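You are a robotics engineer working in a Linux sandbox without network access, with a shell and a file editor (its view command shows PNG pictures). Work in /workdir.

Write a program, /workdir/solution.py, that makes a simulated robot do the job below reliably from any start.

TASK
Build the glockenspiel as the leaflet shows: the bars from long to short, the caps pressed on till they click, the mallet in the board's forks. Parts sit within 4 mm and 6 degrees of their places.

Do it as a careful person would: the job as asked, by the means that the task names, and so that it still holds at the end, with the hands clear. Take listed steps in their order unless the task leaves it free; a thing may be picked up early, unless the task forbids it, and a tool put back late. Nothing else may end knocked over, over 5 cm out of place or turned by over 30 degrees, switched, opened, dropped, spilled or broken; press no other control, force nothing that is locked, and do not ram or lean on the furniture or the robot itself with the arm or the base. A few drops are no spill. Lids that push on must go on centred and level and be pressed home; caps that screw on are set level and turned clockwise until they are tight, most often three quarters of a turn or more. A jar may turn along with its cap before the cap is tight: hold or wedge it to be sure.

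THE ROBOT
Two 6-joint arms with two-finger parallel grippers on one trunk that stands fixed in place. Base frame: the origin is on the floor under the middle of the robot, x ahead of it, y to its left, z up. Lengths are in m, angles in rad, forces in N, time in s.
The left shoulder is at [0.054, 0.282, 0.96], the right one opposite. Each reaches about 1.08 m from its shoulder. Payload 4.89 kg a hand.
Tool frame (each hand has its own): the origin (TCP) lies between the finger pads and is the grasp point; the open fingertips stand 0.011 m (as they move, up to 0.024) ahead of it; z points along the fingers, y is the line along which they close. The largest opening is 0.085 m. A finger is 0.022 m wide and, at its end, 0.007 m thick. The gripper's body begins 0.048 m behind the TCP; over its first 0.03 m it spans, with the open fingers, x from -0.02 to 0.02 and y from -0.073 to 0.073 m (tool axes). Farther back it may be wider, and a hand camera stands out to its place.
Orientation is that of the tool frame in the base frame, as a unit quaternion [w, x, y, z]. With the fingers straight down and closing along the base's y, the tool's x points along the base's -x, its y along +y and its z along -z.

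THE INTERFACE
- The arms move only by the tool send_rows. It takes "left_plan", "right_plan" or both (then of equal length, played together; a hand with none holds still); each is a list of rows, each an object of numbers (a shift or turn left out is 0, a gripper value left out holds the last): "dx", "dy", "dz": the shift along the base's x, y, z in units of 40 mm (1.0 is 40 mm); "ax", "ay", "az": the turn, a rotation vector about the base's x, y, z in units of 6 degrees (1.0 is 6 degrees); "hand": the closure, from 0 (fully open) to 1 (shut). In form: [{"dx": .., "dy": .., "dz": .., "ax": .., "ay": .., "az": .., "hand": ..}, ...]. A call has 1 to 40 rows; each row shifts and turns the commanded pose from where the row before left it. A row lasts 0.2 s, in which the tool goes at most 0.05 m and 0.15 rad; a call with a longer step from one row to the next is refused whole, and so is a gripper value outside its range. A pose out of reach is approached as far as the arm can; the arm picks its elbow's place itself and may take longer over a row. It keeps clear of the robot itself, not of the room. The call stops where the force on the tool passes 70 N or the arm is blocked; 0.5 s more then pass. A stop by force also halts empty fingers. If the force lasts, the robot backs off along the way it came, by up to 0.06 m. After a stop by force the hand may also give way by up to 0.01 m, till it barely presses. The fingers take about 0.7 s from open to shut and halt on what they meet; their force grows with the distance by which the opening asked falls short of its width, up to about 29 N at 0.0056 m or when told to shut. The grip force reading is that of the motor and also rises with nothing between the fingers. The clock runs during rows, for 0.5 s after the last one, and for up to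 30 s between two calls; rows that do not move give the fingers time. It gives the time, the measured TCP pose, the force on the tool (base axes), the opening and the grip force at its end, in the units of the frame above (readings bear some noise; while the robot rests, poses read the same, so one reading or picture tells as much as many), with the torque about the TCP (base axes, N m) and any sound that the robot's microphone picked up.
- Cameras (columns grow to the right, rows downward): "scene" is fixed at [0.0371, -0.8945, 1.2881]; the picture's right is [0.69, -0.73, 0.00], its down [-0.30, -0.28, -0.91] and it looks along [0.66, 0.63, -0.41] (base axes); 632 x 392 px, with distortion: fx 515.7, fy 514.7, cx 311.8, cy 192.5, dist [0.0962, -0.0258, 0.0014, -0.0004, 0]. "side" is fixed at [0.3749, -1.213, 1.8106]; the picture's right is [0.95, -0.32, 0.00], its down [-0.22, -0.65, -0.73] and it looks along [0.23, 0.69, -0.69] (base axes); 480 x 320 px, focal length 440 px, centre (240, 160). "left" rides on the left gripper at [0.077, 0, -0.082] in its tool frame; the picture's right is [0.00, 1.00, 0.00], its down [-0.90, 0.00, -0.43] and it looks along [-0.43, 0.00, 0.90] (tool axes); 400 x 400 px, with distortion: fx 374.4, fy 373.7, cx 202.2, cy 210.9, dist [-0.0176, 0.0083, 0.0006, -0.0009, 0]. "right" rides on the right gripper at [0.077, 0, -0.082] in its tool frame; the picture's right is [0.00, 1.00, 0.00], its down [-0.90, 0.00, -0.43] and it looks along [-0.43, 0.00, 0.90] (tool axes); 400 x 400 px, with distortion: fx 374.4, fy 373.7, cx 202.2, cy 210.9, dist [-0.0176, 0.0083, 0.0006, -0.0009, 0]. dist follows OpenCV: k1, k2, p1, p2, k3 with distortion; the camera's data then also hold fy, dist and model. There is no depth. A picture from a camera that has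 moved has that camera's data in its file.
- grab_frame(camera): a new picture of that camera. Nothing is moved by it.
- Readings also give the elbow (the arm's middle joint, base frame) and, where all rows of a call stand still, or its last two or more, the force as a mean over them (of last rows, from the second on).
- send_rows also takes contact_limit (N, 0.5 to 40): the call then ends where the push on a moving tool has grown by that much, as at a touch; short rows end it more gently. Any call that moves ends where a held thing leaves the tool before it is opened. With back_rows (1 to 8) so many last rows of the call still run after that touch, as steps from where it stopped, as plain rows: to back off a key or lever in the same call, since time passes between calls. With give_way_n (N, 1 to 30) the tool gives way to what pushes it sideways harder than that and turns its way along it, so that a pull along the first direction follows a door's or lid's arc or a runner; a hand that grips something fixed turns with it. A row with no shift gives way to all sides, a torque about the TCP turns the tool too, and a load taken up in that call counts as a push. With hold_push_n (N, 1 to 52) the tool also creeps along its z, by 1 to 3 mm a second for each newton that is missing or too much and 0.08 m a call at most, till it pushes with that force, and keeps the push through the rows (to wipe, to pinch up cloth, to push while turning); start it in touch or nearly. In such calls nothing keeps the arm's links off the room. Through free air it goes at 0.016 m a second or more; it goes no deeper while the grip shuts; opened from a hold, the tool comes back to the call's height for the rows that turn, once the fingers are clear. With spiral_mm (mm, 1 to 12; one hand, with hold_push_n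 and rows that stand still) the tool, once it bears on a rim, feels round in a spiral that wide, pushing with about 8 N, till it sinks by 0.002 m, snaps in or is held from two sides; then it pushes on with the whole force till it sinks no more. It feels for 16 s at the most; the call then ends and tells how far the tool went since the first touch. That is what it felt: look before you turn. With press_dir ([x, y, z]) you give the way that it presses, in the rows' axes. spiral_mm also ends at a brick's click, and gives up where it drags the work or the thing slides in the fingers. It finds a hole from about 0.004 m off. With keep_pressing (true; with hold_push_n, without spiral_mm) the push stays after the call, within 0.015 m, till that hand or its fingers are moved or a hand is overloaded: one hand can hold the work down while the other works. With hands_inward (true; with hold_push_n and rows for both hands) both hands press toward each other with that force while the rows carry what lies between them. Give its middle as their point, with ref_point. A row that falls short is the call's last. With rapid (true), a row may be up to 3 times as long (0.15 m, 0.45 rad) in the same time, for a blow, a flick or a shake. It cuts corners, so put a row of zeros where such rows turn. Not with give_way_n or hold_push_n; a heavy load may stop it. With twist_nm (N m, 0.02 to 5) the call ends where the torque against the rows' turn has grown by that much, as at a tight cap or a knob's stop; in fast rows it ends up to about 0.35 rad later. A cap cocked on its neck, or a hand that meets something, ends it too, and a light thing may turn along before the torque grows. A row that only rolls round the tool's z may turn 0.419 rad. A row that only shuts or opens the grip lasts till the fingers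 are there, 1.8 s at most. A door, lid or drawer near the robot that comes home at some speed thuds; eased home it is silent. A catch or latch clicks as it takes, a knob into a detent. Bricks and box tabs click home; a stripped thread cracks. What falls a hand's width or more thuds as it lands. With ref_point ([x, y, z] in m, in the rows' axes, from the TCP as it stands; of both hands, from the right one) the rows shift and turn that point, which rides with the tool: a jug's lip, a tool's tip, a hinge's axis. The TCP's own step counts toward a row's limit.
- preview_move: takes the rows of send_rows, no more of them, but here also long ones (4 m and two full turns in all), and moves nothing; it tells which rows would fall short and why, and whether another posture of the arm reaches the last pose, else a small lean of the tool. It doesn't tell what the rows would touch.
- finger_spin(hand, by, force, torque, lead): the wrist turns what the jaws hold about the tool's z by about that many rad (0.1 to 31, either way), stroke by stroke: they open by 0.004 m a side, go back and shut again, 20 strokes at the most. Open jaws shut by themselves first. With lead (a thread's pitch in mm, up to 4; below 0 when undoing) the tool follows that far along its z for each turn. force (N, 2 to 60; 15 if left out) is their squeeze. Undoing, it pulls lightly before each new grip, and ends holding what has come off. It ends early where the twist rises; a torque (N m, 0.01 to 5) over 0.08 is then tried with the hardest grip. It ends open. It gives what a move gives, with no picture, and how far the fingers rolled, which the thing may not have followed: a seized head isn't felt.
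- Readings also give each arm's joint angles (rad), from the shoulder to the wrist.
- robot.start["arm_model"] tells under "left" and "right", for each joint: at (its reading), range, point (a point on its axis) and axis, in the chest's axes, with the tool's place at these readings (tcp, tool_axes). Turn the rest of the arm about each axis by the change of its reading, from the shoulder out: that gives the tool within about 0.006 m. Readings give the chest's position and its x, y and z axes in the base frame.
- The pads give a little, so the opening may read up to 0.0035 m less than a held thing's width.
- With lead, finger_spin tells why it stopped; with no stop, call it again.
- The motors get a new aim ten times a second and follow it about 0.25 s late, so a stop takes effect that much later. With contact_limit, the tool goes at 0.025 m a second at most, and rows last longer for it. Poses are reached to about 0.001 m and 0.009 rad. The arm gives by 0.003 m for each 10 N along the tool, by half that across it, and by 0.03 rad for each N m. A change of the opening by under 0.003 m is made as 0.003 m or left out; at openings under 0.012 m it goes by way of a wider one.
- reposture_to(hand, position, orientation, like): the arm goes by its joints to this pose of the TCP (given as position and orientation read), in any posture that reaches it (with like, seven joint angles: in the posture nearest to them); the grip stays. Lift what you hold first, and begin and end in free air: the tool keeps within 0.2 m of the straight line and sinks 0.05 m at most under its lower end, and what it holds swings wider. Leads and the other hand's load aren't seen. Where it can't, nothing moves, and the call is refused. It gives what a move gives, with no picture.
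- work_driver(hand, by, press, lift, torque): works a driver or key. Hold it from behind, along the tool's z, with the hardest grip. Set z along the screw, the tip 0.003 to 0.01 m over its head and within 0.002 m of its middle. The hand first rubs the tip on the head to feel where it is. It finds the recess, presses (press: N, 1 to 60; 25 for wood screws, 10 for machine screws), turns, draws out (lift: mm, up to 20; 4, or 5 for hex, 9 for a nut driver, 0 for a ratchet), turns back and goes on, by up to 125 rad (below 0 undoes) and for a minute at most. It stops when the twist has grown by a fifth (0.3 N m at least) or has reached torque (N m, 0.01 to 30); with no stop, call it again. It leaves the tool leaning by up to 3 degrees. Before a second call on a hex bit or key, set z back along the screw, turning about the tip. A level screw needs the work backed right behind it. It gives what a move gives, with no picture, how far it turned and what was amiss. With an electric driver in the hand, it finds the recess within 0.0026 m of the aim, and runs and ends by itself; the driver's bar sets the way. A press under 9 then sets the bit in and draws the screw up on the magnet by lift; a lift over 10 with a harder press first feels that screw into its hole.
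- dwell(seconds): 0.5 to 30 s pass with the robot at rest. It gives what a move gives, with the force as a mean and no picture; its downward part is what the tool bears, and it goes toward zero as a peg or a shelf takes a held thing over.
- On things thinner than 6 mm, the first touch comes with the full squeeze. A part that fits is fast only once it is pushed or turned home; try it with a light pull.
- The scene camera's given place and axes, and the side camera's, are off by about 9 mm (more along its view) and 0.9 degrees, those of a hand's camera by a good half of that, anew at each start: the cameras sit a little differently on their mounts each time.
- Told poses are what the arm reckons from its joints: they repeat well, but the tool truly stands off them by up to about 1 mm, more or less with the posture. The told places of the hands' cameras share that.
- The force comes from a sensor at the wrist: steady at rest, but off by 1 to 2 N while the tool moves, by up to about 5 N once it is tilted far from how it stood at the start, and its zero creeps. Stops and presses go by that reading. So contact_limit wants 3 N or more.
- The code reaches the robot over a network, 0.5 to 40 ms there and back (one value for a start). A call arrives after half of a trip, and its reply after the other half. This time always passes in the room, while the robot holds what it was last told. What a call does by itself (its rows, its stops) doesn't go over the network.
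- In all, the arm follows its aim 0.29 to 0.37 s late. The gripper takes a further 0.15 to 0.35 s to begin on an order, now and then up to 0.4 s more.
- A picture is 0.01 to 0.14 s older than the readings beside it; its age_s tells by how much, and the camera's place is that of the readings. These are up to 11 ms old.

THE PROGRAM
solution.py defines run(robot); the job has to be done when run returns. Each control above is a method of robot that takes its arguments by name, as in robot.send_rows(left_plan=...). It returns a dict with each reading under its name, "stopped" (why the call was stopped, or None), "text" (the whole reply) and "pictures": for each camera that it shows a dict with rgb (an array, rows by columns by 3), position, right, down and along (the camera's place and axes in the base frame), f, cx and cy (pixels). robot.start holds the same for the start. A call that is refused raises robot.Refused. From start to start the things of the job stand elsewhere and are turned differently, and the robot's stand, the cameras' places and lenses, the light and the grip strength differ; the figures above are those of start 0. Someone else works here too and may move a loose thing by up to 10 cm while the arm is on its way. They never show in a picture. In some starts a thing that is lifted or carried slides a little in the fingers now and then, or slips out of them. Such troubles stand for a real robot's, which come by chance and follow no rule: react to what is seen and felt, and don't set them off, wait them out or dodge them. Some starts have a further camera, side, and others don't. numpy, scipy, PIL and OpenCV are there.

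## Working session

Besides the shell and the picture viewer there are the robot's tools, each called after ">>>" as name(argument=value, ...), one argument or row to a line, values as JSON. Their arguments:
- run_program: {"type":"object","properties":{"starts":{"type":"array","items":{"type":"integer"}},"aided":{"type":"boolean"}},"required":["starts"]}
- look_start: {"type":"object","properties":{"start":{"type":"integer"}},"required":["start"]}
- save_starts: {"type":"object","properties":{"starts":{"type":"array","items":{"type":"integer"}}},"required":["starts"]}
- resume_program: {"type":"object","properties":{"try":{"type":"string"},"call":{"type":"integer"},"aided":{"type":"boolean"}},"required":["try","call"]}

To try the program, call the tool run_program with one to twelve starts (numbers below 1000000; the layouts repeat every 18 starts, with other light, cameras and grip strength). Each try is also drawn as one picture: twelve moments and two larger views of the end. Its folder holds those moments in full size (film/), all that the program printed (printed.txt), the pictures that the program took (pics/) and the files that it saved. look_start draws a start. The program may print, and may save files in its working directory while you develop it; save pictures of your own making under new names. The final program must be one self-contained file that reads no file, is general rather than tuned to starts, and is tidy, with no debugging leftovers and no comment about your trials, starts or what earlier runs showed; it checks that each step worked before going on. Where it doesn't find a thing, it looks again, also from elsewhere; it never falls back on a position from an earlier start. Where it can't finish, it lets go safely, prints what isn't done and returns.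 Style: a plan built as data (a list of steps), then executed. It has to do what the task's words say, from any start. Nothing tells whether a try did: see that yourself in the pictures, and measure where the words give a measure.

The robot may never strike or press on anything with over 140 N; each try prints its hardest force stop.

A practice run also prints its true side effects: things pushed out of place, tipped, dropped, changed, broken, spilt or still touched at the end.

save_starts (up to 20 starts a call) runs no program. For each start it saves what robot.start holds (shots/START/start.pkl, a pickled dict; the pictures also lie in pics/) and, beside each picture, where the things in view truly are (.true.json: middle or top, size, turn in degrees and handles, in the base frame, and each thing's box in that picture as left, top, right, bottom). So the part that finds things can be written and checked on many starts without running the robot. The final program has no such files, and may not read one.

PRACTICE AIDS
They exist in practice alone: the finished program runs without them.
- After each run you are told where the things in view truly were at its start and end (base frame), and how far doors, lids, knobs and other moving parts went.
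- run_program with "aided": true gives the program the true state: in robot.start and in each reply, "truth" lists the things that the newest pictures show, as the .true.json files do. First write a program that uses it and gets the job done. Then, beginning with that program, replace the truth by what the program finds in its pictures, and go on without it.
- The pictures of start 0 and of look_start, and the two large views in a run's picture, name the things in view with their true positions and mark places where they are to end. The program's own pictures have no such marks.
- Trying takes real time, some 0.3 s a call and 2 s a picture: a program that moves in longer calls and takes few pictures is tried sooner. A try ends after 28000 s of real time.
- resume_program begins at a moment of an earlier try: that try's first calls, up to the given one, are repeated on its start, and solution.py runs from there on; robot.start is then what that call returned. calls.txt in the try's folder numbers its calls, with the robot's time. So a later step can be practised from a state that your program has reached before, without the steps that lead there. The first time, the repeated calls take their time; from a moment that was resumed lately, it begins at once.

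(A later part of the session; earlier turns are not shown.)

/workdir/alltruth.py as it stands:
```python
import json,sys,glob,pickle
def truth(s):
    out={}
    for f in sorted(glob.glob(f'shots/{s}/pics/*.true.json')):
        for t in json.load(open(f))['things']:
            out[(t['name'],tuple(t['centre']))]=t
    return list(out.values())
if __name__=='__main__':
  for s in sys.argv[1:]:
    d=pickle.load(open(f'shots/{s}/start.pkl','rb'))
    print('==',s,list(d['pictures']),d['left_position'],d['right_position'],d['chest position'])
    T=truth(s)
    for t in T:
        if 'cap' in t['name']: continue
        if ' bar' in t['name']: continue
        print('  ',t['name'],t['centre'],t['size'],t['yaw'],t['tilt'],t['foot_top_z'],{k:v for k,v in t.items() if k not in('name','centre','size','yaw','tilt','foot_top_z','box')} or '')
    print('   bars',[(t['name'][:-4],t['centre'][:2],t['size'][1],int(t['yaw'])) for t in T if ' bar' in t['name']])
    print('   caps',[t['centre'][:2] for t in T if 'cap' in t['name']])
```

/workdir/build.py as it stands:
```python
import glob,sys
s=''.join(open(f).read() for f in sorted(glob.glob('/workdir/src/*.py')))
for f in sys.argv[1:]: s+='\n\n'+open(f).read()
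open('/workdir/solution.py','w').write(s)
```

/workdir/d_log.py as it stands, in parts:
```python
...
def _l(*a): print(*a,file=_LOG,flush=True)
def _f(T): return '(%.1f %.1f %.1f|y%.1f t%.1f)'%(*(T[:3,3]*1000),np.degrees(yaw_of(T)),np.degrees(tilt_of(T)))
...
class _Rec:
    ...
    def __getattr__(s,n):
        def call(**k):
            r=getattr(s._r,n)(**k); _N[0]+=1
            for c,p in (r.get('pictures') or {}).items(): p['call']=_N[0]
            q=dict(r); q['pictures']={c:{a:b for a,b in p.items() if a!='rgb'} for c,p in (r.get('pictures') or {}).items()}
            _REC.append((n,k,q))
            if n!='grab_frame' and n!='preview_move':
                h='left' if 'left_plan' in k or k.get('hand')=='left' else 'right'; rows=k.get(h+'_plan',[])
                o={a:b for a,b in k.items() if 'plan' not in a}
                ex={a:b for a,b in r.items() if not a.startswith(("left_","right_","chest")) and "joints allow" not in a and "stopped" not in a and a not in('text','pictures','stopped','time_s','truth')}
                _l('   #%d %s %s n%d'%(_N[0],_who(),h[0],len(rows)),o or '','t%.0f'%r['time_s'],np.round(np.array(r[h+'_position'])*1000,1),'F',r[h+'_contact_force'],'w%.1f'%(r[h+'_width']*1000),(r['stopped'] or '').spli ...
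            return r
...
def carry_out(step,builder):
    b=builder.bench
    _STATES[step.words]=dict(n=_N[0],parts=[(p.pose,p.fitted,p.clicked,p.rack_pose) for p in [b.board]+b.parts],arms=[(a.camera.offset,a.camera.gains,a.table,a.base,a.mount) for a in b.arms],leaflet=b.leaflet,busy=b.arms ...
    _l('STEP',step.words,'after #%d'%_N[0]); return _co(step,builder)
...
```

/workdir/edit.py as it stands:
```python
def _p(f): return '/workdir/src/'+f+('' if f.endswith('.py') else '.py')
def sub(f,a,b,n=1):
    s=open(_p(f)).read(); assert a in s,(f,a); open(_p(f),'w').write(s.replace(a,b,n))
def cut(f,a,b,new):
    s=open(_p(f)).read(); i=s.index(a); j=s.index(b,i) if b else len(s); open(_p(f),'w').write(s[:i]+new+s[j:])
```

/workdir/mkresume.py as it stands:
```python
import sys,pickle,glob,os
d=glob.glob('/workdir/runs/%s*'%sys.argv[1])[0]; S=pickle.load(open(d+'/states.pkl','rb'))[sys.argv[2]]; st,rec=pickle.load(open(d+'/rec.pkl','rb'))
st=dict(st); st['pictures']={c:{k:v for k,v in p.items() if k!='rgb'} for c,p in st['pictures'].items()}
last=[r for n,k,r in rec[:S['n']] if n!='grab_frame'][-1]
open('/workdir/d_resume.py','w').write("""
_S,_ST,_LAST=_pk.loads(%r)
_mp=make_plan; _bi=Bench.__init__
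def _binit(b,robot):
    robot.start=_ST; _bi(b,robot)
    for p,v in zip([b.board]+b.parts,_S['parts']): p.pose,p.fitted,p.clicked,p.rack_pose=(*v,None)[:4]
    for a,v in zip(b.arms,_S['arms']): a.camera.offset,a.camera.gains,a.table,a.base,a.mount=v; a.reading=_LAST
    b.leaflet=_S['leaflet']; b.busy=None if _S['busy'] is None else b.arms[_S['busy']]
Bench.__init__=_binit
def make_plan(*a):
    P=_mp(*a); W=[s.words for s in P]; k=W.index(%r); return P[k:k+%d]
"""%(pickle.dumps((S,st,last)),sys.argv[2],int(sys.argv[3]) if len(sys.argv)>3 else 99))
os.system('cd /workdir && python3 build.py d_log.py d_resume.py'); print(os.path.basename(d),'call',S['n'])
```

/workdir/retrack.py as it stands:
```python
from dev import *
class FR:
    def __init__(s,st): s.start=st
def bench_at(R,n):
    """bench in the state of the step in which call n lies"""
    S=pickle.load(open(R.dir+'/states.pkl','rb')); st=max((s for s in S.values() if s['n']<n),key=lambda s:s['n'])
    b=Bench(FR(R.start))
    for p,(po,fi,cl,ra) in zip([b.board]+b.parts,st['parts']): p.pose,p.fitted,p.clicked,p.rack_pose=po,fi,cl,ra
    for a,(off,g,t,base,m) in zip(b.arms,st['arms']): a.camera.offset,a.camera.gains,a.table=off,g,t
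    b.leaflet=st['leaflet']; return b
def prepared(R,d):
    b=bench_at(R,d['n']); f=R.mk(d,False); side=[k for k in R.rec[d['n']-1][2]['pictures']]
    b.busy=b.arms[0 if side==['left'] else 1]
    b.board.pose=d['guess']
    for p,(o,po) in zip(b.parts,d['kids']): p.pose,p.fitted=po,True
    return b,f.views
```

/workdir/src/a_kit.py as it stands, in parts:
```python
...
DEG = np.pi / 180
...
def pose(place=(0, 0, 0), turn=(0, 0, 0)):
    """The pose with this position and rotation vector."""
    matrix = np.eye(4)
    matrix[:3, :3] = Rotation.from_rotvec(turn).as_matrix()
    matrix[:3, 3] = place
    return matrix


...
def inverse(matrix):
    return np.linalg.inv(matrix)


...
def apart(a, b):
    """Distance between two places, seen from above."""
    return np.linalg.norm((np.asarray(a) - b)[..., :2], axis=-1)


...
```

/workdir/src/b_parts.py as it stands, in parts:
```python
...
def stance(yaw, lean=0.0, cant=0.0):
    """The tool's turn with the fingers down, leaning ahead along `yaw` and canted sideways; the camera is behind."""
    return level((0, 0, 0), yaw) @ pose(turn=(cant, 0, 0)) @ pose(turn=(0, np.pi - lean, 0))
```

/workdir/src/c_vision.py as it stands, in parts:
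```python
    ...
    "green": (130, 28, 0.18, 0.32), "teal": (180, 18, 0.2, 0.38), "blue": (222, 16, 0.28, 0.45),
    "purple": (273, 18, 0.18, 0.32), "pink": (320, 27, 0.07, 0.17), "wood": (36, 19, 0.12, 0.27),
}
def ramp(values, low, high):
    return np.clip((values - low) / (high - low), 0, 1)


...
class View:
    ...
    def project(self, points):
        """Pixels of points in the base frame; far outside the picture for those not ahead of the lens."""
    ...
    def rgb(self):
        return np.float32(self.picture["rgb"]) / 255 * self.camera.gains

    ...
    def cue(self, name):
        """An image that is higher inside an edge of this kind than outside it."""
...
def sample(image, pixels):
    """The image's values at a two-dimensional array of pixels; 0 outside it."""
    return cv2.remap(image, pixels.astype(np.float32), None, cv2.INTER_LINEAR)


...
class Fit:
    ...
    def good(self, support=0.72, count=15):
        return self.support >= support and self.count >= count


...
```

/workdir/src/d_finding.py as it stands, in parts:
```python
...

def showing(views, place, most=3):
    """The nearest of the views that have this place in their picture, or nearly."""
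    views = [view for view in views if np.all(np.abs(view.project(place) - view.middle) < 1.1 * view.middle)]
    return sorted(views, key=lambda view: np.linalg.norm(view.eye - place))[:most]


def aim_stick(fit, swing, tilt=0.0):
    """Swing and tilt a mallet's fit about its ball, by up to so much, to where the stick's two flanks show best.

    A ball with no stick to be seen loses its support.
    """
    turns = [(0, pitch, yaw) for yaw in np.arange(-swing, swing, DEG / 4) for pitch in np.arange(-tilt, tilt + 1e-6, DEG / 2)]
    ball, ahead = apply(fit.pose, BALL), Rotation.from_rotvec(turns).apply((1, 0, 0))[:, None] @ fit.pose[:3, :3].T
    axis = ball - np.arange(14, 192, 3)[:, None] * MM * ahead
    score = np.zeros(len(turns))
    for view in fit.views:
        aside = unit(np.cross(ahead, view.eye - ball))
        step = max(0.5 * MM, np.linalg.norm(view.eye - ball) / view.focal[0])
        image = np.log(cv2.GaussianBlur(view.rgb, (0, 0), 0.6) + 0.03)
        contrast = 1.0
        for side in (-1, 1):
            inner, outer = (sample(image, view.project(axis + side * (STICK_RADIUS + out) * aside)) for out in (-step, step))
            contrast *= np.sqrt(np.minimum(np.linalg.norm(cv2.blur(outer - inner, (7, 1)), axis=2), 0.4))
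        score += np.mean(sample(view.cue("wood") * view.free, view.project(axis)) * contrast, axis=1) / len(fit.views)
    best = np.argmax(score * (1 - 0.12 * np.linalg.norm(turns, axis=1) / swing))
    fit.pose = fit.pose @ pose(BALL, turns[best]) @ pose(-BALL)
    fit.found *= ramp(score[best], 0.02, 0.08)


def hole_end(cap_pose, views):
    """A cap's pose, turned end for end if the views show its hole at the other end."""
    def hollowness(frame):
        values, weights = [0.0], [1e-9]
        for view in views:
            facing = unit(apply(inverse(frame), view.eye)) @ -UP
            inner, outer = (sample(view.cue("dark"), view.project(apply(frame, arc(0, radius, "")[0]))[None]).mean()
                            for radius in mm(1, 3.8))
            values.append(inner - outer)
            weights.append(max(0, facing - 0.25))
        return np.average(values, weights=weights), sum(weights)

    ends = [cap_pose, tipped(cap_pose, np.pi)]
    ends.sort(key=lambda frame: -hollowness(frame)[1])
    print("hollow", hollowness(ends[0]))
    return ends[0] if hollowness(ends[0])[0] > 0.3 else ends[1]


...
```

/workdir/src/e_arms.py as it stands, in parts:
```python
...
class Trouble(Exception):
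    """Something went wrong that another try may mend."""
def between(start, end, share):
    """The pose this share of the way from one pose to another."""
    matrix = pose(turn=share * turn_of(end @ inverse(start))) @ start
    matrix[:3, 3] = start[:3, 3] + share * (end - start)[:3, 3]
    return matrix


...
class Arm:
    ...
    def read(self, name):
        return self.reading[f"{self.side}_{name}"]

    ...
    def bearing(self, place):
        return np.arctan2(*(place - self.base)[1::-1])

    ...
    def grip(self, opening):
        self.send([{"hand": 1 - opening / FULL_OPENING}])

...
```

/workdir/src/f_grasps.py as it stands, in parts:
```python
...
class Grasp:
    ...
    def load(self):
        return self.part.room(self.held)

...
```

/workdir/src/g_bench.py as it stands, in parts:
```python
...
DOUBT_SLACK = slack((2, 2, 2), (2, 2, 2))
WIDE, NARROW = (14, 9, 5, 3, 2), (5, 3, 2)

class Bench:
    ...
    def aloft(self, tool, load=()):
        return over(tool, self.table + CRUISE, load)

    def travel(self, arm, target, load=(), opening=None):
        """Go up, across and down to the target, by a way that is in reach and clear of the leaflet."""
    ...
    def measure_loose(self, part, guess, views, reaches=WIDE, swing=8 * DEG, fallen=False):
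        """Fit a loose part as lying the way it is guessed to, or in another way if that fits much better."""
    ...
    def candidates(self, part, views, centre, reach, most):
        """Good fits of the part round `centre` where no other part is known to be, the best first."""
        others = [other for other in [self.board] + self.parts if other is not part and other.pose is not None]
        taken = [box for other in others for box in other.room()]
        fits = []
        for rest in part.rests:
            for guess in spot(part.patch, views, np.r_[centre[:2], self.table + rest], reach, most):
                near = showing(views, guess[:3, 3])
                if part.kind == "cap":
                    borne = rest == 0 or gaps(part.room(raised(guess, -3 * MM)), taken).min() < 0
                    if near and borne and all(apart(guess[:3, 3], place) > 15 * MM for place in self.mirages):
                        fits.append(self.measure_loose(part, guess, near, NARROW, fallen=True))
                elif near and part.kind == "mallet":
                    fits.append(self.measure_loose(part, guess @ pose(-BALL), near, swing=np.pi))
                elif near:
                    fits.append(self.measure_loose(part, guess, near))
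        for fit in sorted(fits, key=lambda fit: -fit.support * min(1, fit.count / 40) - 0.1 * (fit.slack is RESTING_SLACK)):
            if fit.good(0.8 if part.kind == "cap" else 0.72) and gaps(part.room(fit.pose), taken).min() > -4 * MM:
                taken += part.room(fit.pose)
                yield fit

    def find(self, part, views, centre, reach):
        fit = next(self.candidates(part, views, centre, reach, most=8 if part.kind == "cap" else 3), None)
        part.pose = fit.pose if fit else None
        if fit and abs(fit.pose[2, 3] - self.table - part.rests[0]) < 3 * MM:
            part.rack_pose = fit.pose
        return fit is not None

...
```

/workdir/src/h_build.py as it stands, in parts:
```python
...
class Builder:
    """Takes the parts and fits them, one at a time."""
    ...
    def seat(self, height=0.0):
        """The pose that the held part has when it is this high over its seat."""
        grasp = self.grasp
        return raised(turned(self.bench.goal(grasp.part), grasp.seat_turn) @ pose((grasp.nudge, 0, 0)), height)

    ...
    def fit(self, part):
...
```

```bash
cd /workdir; python3 - <<'E'
from edit import *
sub('c_vision','"pink": (320, 27, 0.07, 0.17)','"pink": (318, 29, 0.07, 0.17)')
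sub('d_finding','''def showing(views, place, most=3):
    """The nearest of the views that have this place in their picture, or nearly."""
    views = [view for view in views if np.all(np.abs(view.project(place) - view.middle) < 1.1 * view.middle)]
    return sorted(views, key=lambda view: np.linalg.norm(view.eye - place))[:most]
''','''def showing(views, place, most=3):
    """The nearest of the views that have this place in their picture, or nearly; all from one camera."""
    views = [view for view in views if np.all(np.abs(view.project(place) - view.middle) < 1.1 * view.middle)]
    views.sort(key=lambda view: np.linalg.norm(view.eye - place) + np.abs(view.project(place) - view.middle).max() / 3000)
    return [view for view in views if view.camera is views[0].camera][:most]
''')
sub('d_finding','''        score += np.mean(sample(view.cue("wood") * view.free, view.project(axis)) * contrast, axis=1) / len(fit.views)
''','''        wood_or_glare = np.maximum(view.cue("wood"), ramp(view.rgb.min(2), 0.8, 0.9))
        score += np.mean(sample(wood_or_glare * view.free, view.project(axis)) * contrast, axis=1) / len(fit.views)
''')
sub('g_bench','''                elif near:
                    fits.append(self.measure_loose(part, guess, near))
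''','''                elif near:
                    fits.append(self.measure_loose(part, guess, near))
            if part.kind != "cap" and any(fit.good(0.9, 60) for fit in fits):
                break
''')
sub('g_bench','''fit.good(0.8 if part.kind == "cap" else 0.72) and''','''fit.good(LEAST_SUPPORTS[part.kind]) and''')
sub('g_bench','''WIDE, NARROW =''','''LEAST_SUPPORTS = {"rail": 0.72, "bar": 0.72, "cap": 0.8, "mallet": 0.6}
WIDE, NARROW =''')
sub('g_bench','most=8 if part.kind == "cap" else 3), None)','most=8), None)')
E
sed -i 's/out.append(.%.1f.%e+.*$/out.append("%.0f,%.0f"%tuple(c.pose[:2,3]*1000)+("" if tilt_of(c.pose)<.1 and abs(c.pose[2,3]-.72)<.004 else fmt(c.pose)))/' tstock.py
cat >> tstock.py <<'E'
    for t in truth(int(R.dir.split('start')[-1])%18):
        nm=t['name'].replace('felted ',''); p=[p for p in b.parts if p.name==nm]
        if p and p[0].pose is not None and not p[0].fitted and apart(p[0].pose[:3,3],np.array(t['centre']))>0.006: print('   OFF',nm,t['centre'],fmt(p[0].pose))
E
(python3 tstock.py 016_start1 016_start2 016_start3 016_start4 018_start12 018_start14 018_start17 018_start5 > /tmp/a.txt 2>&1 &  python3 tstock.py 018_start9 020_start27 020_start30 020_start53 020_start6 020_start8 020_start6:1 020_start6:2 > /tmp/b.txt 2>&1; wait); cat /tmp/a.txt /tmp/b.txt | cut -c1-300; cat tmal.py
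```

```text
016_start1 5 58 12 16.9s missing [] 659,-309 776,-340 1046,-276 820,-363 959,-368 789,-181 617,-325 640,-133
016_start2 6 57 12 19.6s missing [] 725,-472 705,-286 819,-270 782,-570 888,-481 954,-270 766,-456 1041,-89
016_start3 4 58 12 26.1s missing [] 807,-447 680,-343 717,-360 827,-364 1003,-241 934,-395 819,-323 632,-232
016_start4 4 57 12 23.1s missing [] 740,-521 1044,-446 791,-383 834,-427 961,-507 695,-186 949,-334 669,-334
018_start12 4 57 12 24.7s missing [] 610,-447 961,-321 650,-448 611,-223 569,-362 918,-404 766,-402 774,-365
018_start14 2 57 12 23.1s missing [] 767,-353 747,-462 724,-312 859,-401 701,-385 1091,-392 1009,-444 902,-378
018_start17 4 58 12 23.1s missing [] 1043,366 942,164 689,154 829,16 910,105 717,178 675,216 1076,322
018_start5 3 57 12 23.4s missing [] 941,-300 949,-210 595,-454 921,-479 783,-544 779,-483 681,-349 567,-324
018_start9 4 57 12 16.3s missing [] 774,-454 722,-394 947,-416 630,-217 912,-494 803,-493 741,-478 653,-435
020_start27 1 57 12 19.0s missing [] 773,-454 944,-417 801,-493 720,-394 629,-217 739,-478 909,-494 652,-435
020_start30 1 57 12 23.2s missing ['mallet'] 650,-449 609,-449 611,-224 960,-323 917,-405 569,-363 773,-366 766,-403
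020_start53 3 58 12 26.7s missing [] 1077,321 676,215 943,163 830,15 718,177 911,104 1044,364 690,154
020_start6 6 58 12 24.0s missing [] 770,-286 892,-124 695,-325 999,-288 845,-250 642,-237 637,-57 932,-175
020_start8 3 58 12 25.6s missing [] 988,-71 713,-170 758,-170 703,-135 1097,-268 874,-174 907,-318 729,-212
020_start6:1 6 296 12 5.7s missing [] 642,-236 695,-325 771,-286 999,-288 845,-250 943,-74 642,-61(641.7 -60.7 725.9 | yaw 124.10 tilt 90.00) 932,-175
020_start6:2 6 344 12 4.4s missing [] 771,-286 845,-250 695,-325 999,-288 642,-237 637,-58 859,162(858.7 161.6 761.9 | yaw -112.79 tilt 90.00) 932,-175
import sys; sys.path.insert(0,'/workdir')
from retrack import *
from tstick import TR
for name in ('016_start1','016_start2','016_start4','018_start3','018_start5','018_start9','018_start12','018_start14','018_start17'):
    R=Run(name); x,y,yaw=TR[int(name.split('start')[1])]; out=[name[4:],(x,y,yaw)]
    S=pickle.load(open(R.dir+'/states.pkl','rb')); n0,n1=S['find the parts']['n'],S['fit the red rail']['n']
    b=bench_at(R,n1+1); cam={a.side:a.camera for a in b.arms}
    views=[mkview(R.pic(n),cam[list(R.rec[n-1][2]['pictures'])[0]]) for n in range(n0+1,n1+1) if R.rec[n-1][2]['pictures']]
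    b.mallet.pose=b.mallet.rack_pose=None
    out+=[(fmt(f.pose),round(f.support,2)) for f in b.candidates(b.mallet,views,b.board.pose[:3,3],0.72,3)]
    print(*out)
    ds=[d for d in R.fits if d['who']=='track' and len(d['kids'])==19]
    for d in [ds[0],ds[-1]] if ds else []:
        b,views=prepared(R,d); dd=[b.mallet] if len(views)==1 else b.parts[2:]; fits=b.track(views,doubted=dd)
        print("    ",fd(fits[b.mallet].off),'%.2f'%min(fits[p].support for p in dd),[p.name for p in dd if not sits_right(p,fits[p])])
```

```bash
cd /workdir; python3 - <<'E'
s=open('mkresume.py').read()
s=s.replace("st=dict(st);","""A=pickle.load(open(d+'/states.pkl','rb'))
if 'vacant' not in S and 'fit the red rail' in A: S['vacant']=[p[0][:3,3] for p,q in zip(A['fit the red rail']['parts'][1:3],S['parts'][1:3]) if q[1]]
st=dict(st);""").replace("b.leaflet=_S['leaflet'];","b.leaflet=_S['leaflet']; b.vacant=_S.get('vacant',[]);")
s=s.replace("python3 build.py d_log.py d_resume.py')","python3 build.py d_log.py d_resume.py '+' '.join(sys.argv[4:]))")
open('mkresume.py','w').write(s)
s=open('d_log.py').read()
s=s.replace("leaflet=b.leaflet,","leaflet=b.leaflet,vacant=list(b.vacant),")
s+='''
_pt=plan_tipping
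def plan_tipping(cap,*a,**k):
    t=_tm.process_time(); g,drop=_pt(cap,*a,**k); T=cap.pose@inverse(g.held)
    _l('tipping',_f(cap.pose),np.round(cap.pose[:3,2],2),g.arm.side,'pick',_f(T),'drop',_f(drop),'->',_f(drop@g.held),'%.1fs'%(_tm.process_time()-t)); return g,drop
_he=hole_end
def hole_end(p,v):
    q=_he(p,v); _l('hole_end',_f(q),np.round(q[:3,2],2)); return q
'''
s=s.replace("            _REC.append((n,k,q))\n","""            _REC.append((n,k,q))
            if n=='grab_frame' and r.get('truth') and 'TRUTH' in globals(): _l('   truth',_N[0],[(t['name'],t['centre'],t['tilt']) for t in r['truth'] if TRUTH in t['name'] and (t['tilt']>5 or TRUTH!='cap')])
""")
open('d_log.py','w').write(s)
E
sed -i 's/    print("hollow", hollowness(ends\[0\]))/    _l("hollow", hollowness(ends[0]), hollowness(ends[1]))/' src/d_finding.py
cat > d_drop.py <<'E'
TRUTH='cap'
DROPPED={'cap 2':(0.5,60),'cap 3':(0.6,0),'cap 4':(0.3,-50)}
_al=Builder.align
def _align(s):
    g=s.grasp; spec=DROPPED.pop(g.part.name,None)
    if spec is None: return _al(s)
    b=s.bench; goal=s.seat(0)@inverse(g.held); T=between(g.arm.tool,goal,spec[0])
    T[:3,:3]=stance(g.arm.bearing(T[:3,3]),spec[1]*DEG)[:3,:3] if spec[1] else T[:3,:3]
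    T[2,3]=b.table
    b.travel(g.arm,b.aloft(T,g.load),g.load); _l('DROP',g.part.name,_f(g.pose))
    g.arm.grip(g.part.hold.width+0.012); g.arm.grip(0.0); raise Trouble('it slipped out of the fingers')
Builder.align=_align
E
python3 mkresume.py 020_start8 "fit the cap 2" 6 d_drop.py
```

```text
020_start8 call 389
```

>>> resume_program(
  try="020_start8",
  call=389,
  aided=true,
)

```text
start 8: the program ran to its end; ended at 1395 s after 499 calls; force stops 0; side effects: none; picture: runs/021_start8/film.png
truly, at the start (base frame, m): glockenspiel board middle [0.837, 0.064, 0.735], turned -88.0 degrees; red felted rail middle [0.796, -0.376, 0.739], turned -1.0 degrees; green felted rail middle [0.821, -0.261, 0.736], turned -4.0 degrees; red bar middle [0.706, 0.38, 0.734], turned -89.0 degrees; orange bar middle [0.918, 0.352, 0.734], turned -91.0 degrees; yellow bar middle [0.709, 0.271, 0.734], turned -89.0 degrees; green bar middle [0.92, 0.462, 0.734], turned -91.0 degrees; teal bar middle [0.916, 0.297, 0.734], turned -91.0 degrees; blue bar middle [0.705, 0.435, 0.734], turned -89.0 degrees; purple bar middle [0.919, 0.407, 0.734], turned -91.0 degrees; pink bar middle [0.708, 0.326, 0.734], turned -89.0 degrees; mallet middle [0.648, 0.04, 0.741], turned -84.0 degrees; pin cap middle [0.874, -0.174, 0.726], turned -97.0 degrees; pin cap middle [0.713, -0.17, 0.726], turned -50.0 degrees; pin cap middle [0.758, -0.171, 0.726], turned 31.0 degrees; pin cap middle [0.703, -0.135, 0.726], turned 85.0 degrees
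truly, at the end (base frame, m): glockenspiel board middle [0.837, 0.065, 0.735], turned -88.0 degrees; red felted rail middle [0.892, 0.067, 0.748], turned 88.0 degrees; green felted rail middle [0.817, 0.065, 0.745], turned 95.0 degrees; red bar middle [0.851, 0.178, 0.753], turned -89.0 degrees; orange bar middle [0.852, 0.147, 0.753], turned -88.0 degrees; yellow bar middle [0.853, 0.115, 0.753], turned -88.0 degrees; green bar middle [0.854, 0.082, 0.753], turned -88.0 degrees; teal bar middle [0.855, 0.051, 0.753], turned -88.0 degrees; blue bar middle [0.855, 0.019, 0.753], turned -88.0 degrees; purple bar middle [0.856, -0.013, 0.753], turned -88.0 degrees; pink bar middle [0.857, -0.046, 0.753], turned -88.0 degrees; mallet middle [0.648, 0.04, 0.741], turned -84.0 degrees; pin cap middle [0.895, 0.147, 0.763], turned -143.0 degrees; pin cap middle [0.713, -0.17, 0.726], turned -50.0 degrees; pin cap middle [0.758, -0.171, 0.726], turned 31.0 degrees; pin cap middle [0.803, 0.002, 0.762], turned -145.0 degrees
Trying to fit the cap 2: it slipped out of the fingers.
Trying to fit the cap 3: it slipped out of the fingers.
Trying to fit the cap 3: a fallen cap couldn't be stood up.
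Trying to fit the cap 3: the cap 3 is nowhere to be seen.
Trying to fit the cap 3: the cap 3 is nowhere to be seen.
Not done: fit the cap 3; press cap 3 home; fit the cap 4; press cap 4 home
```

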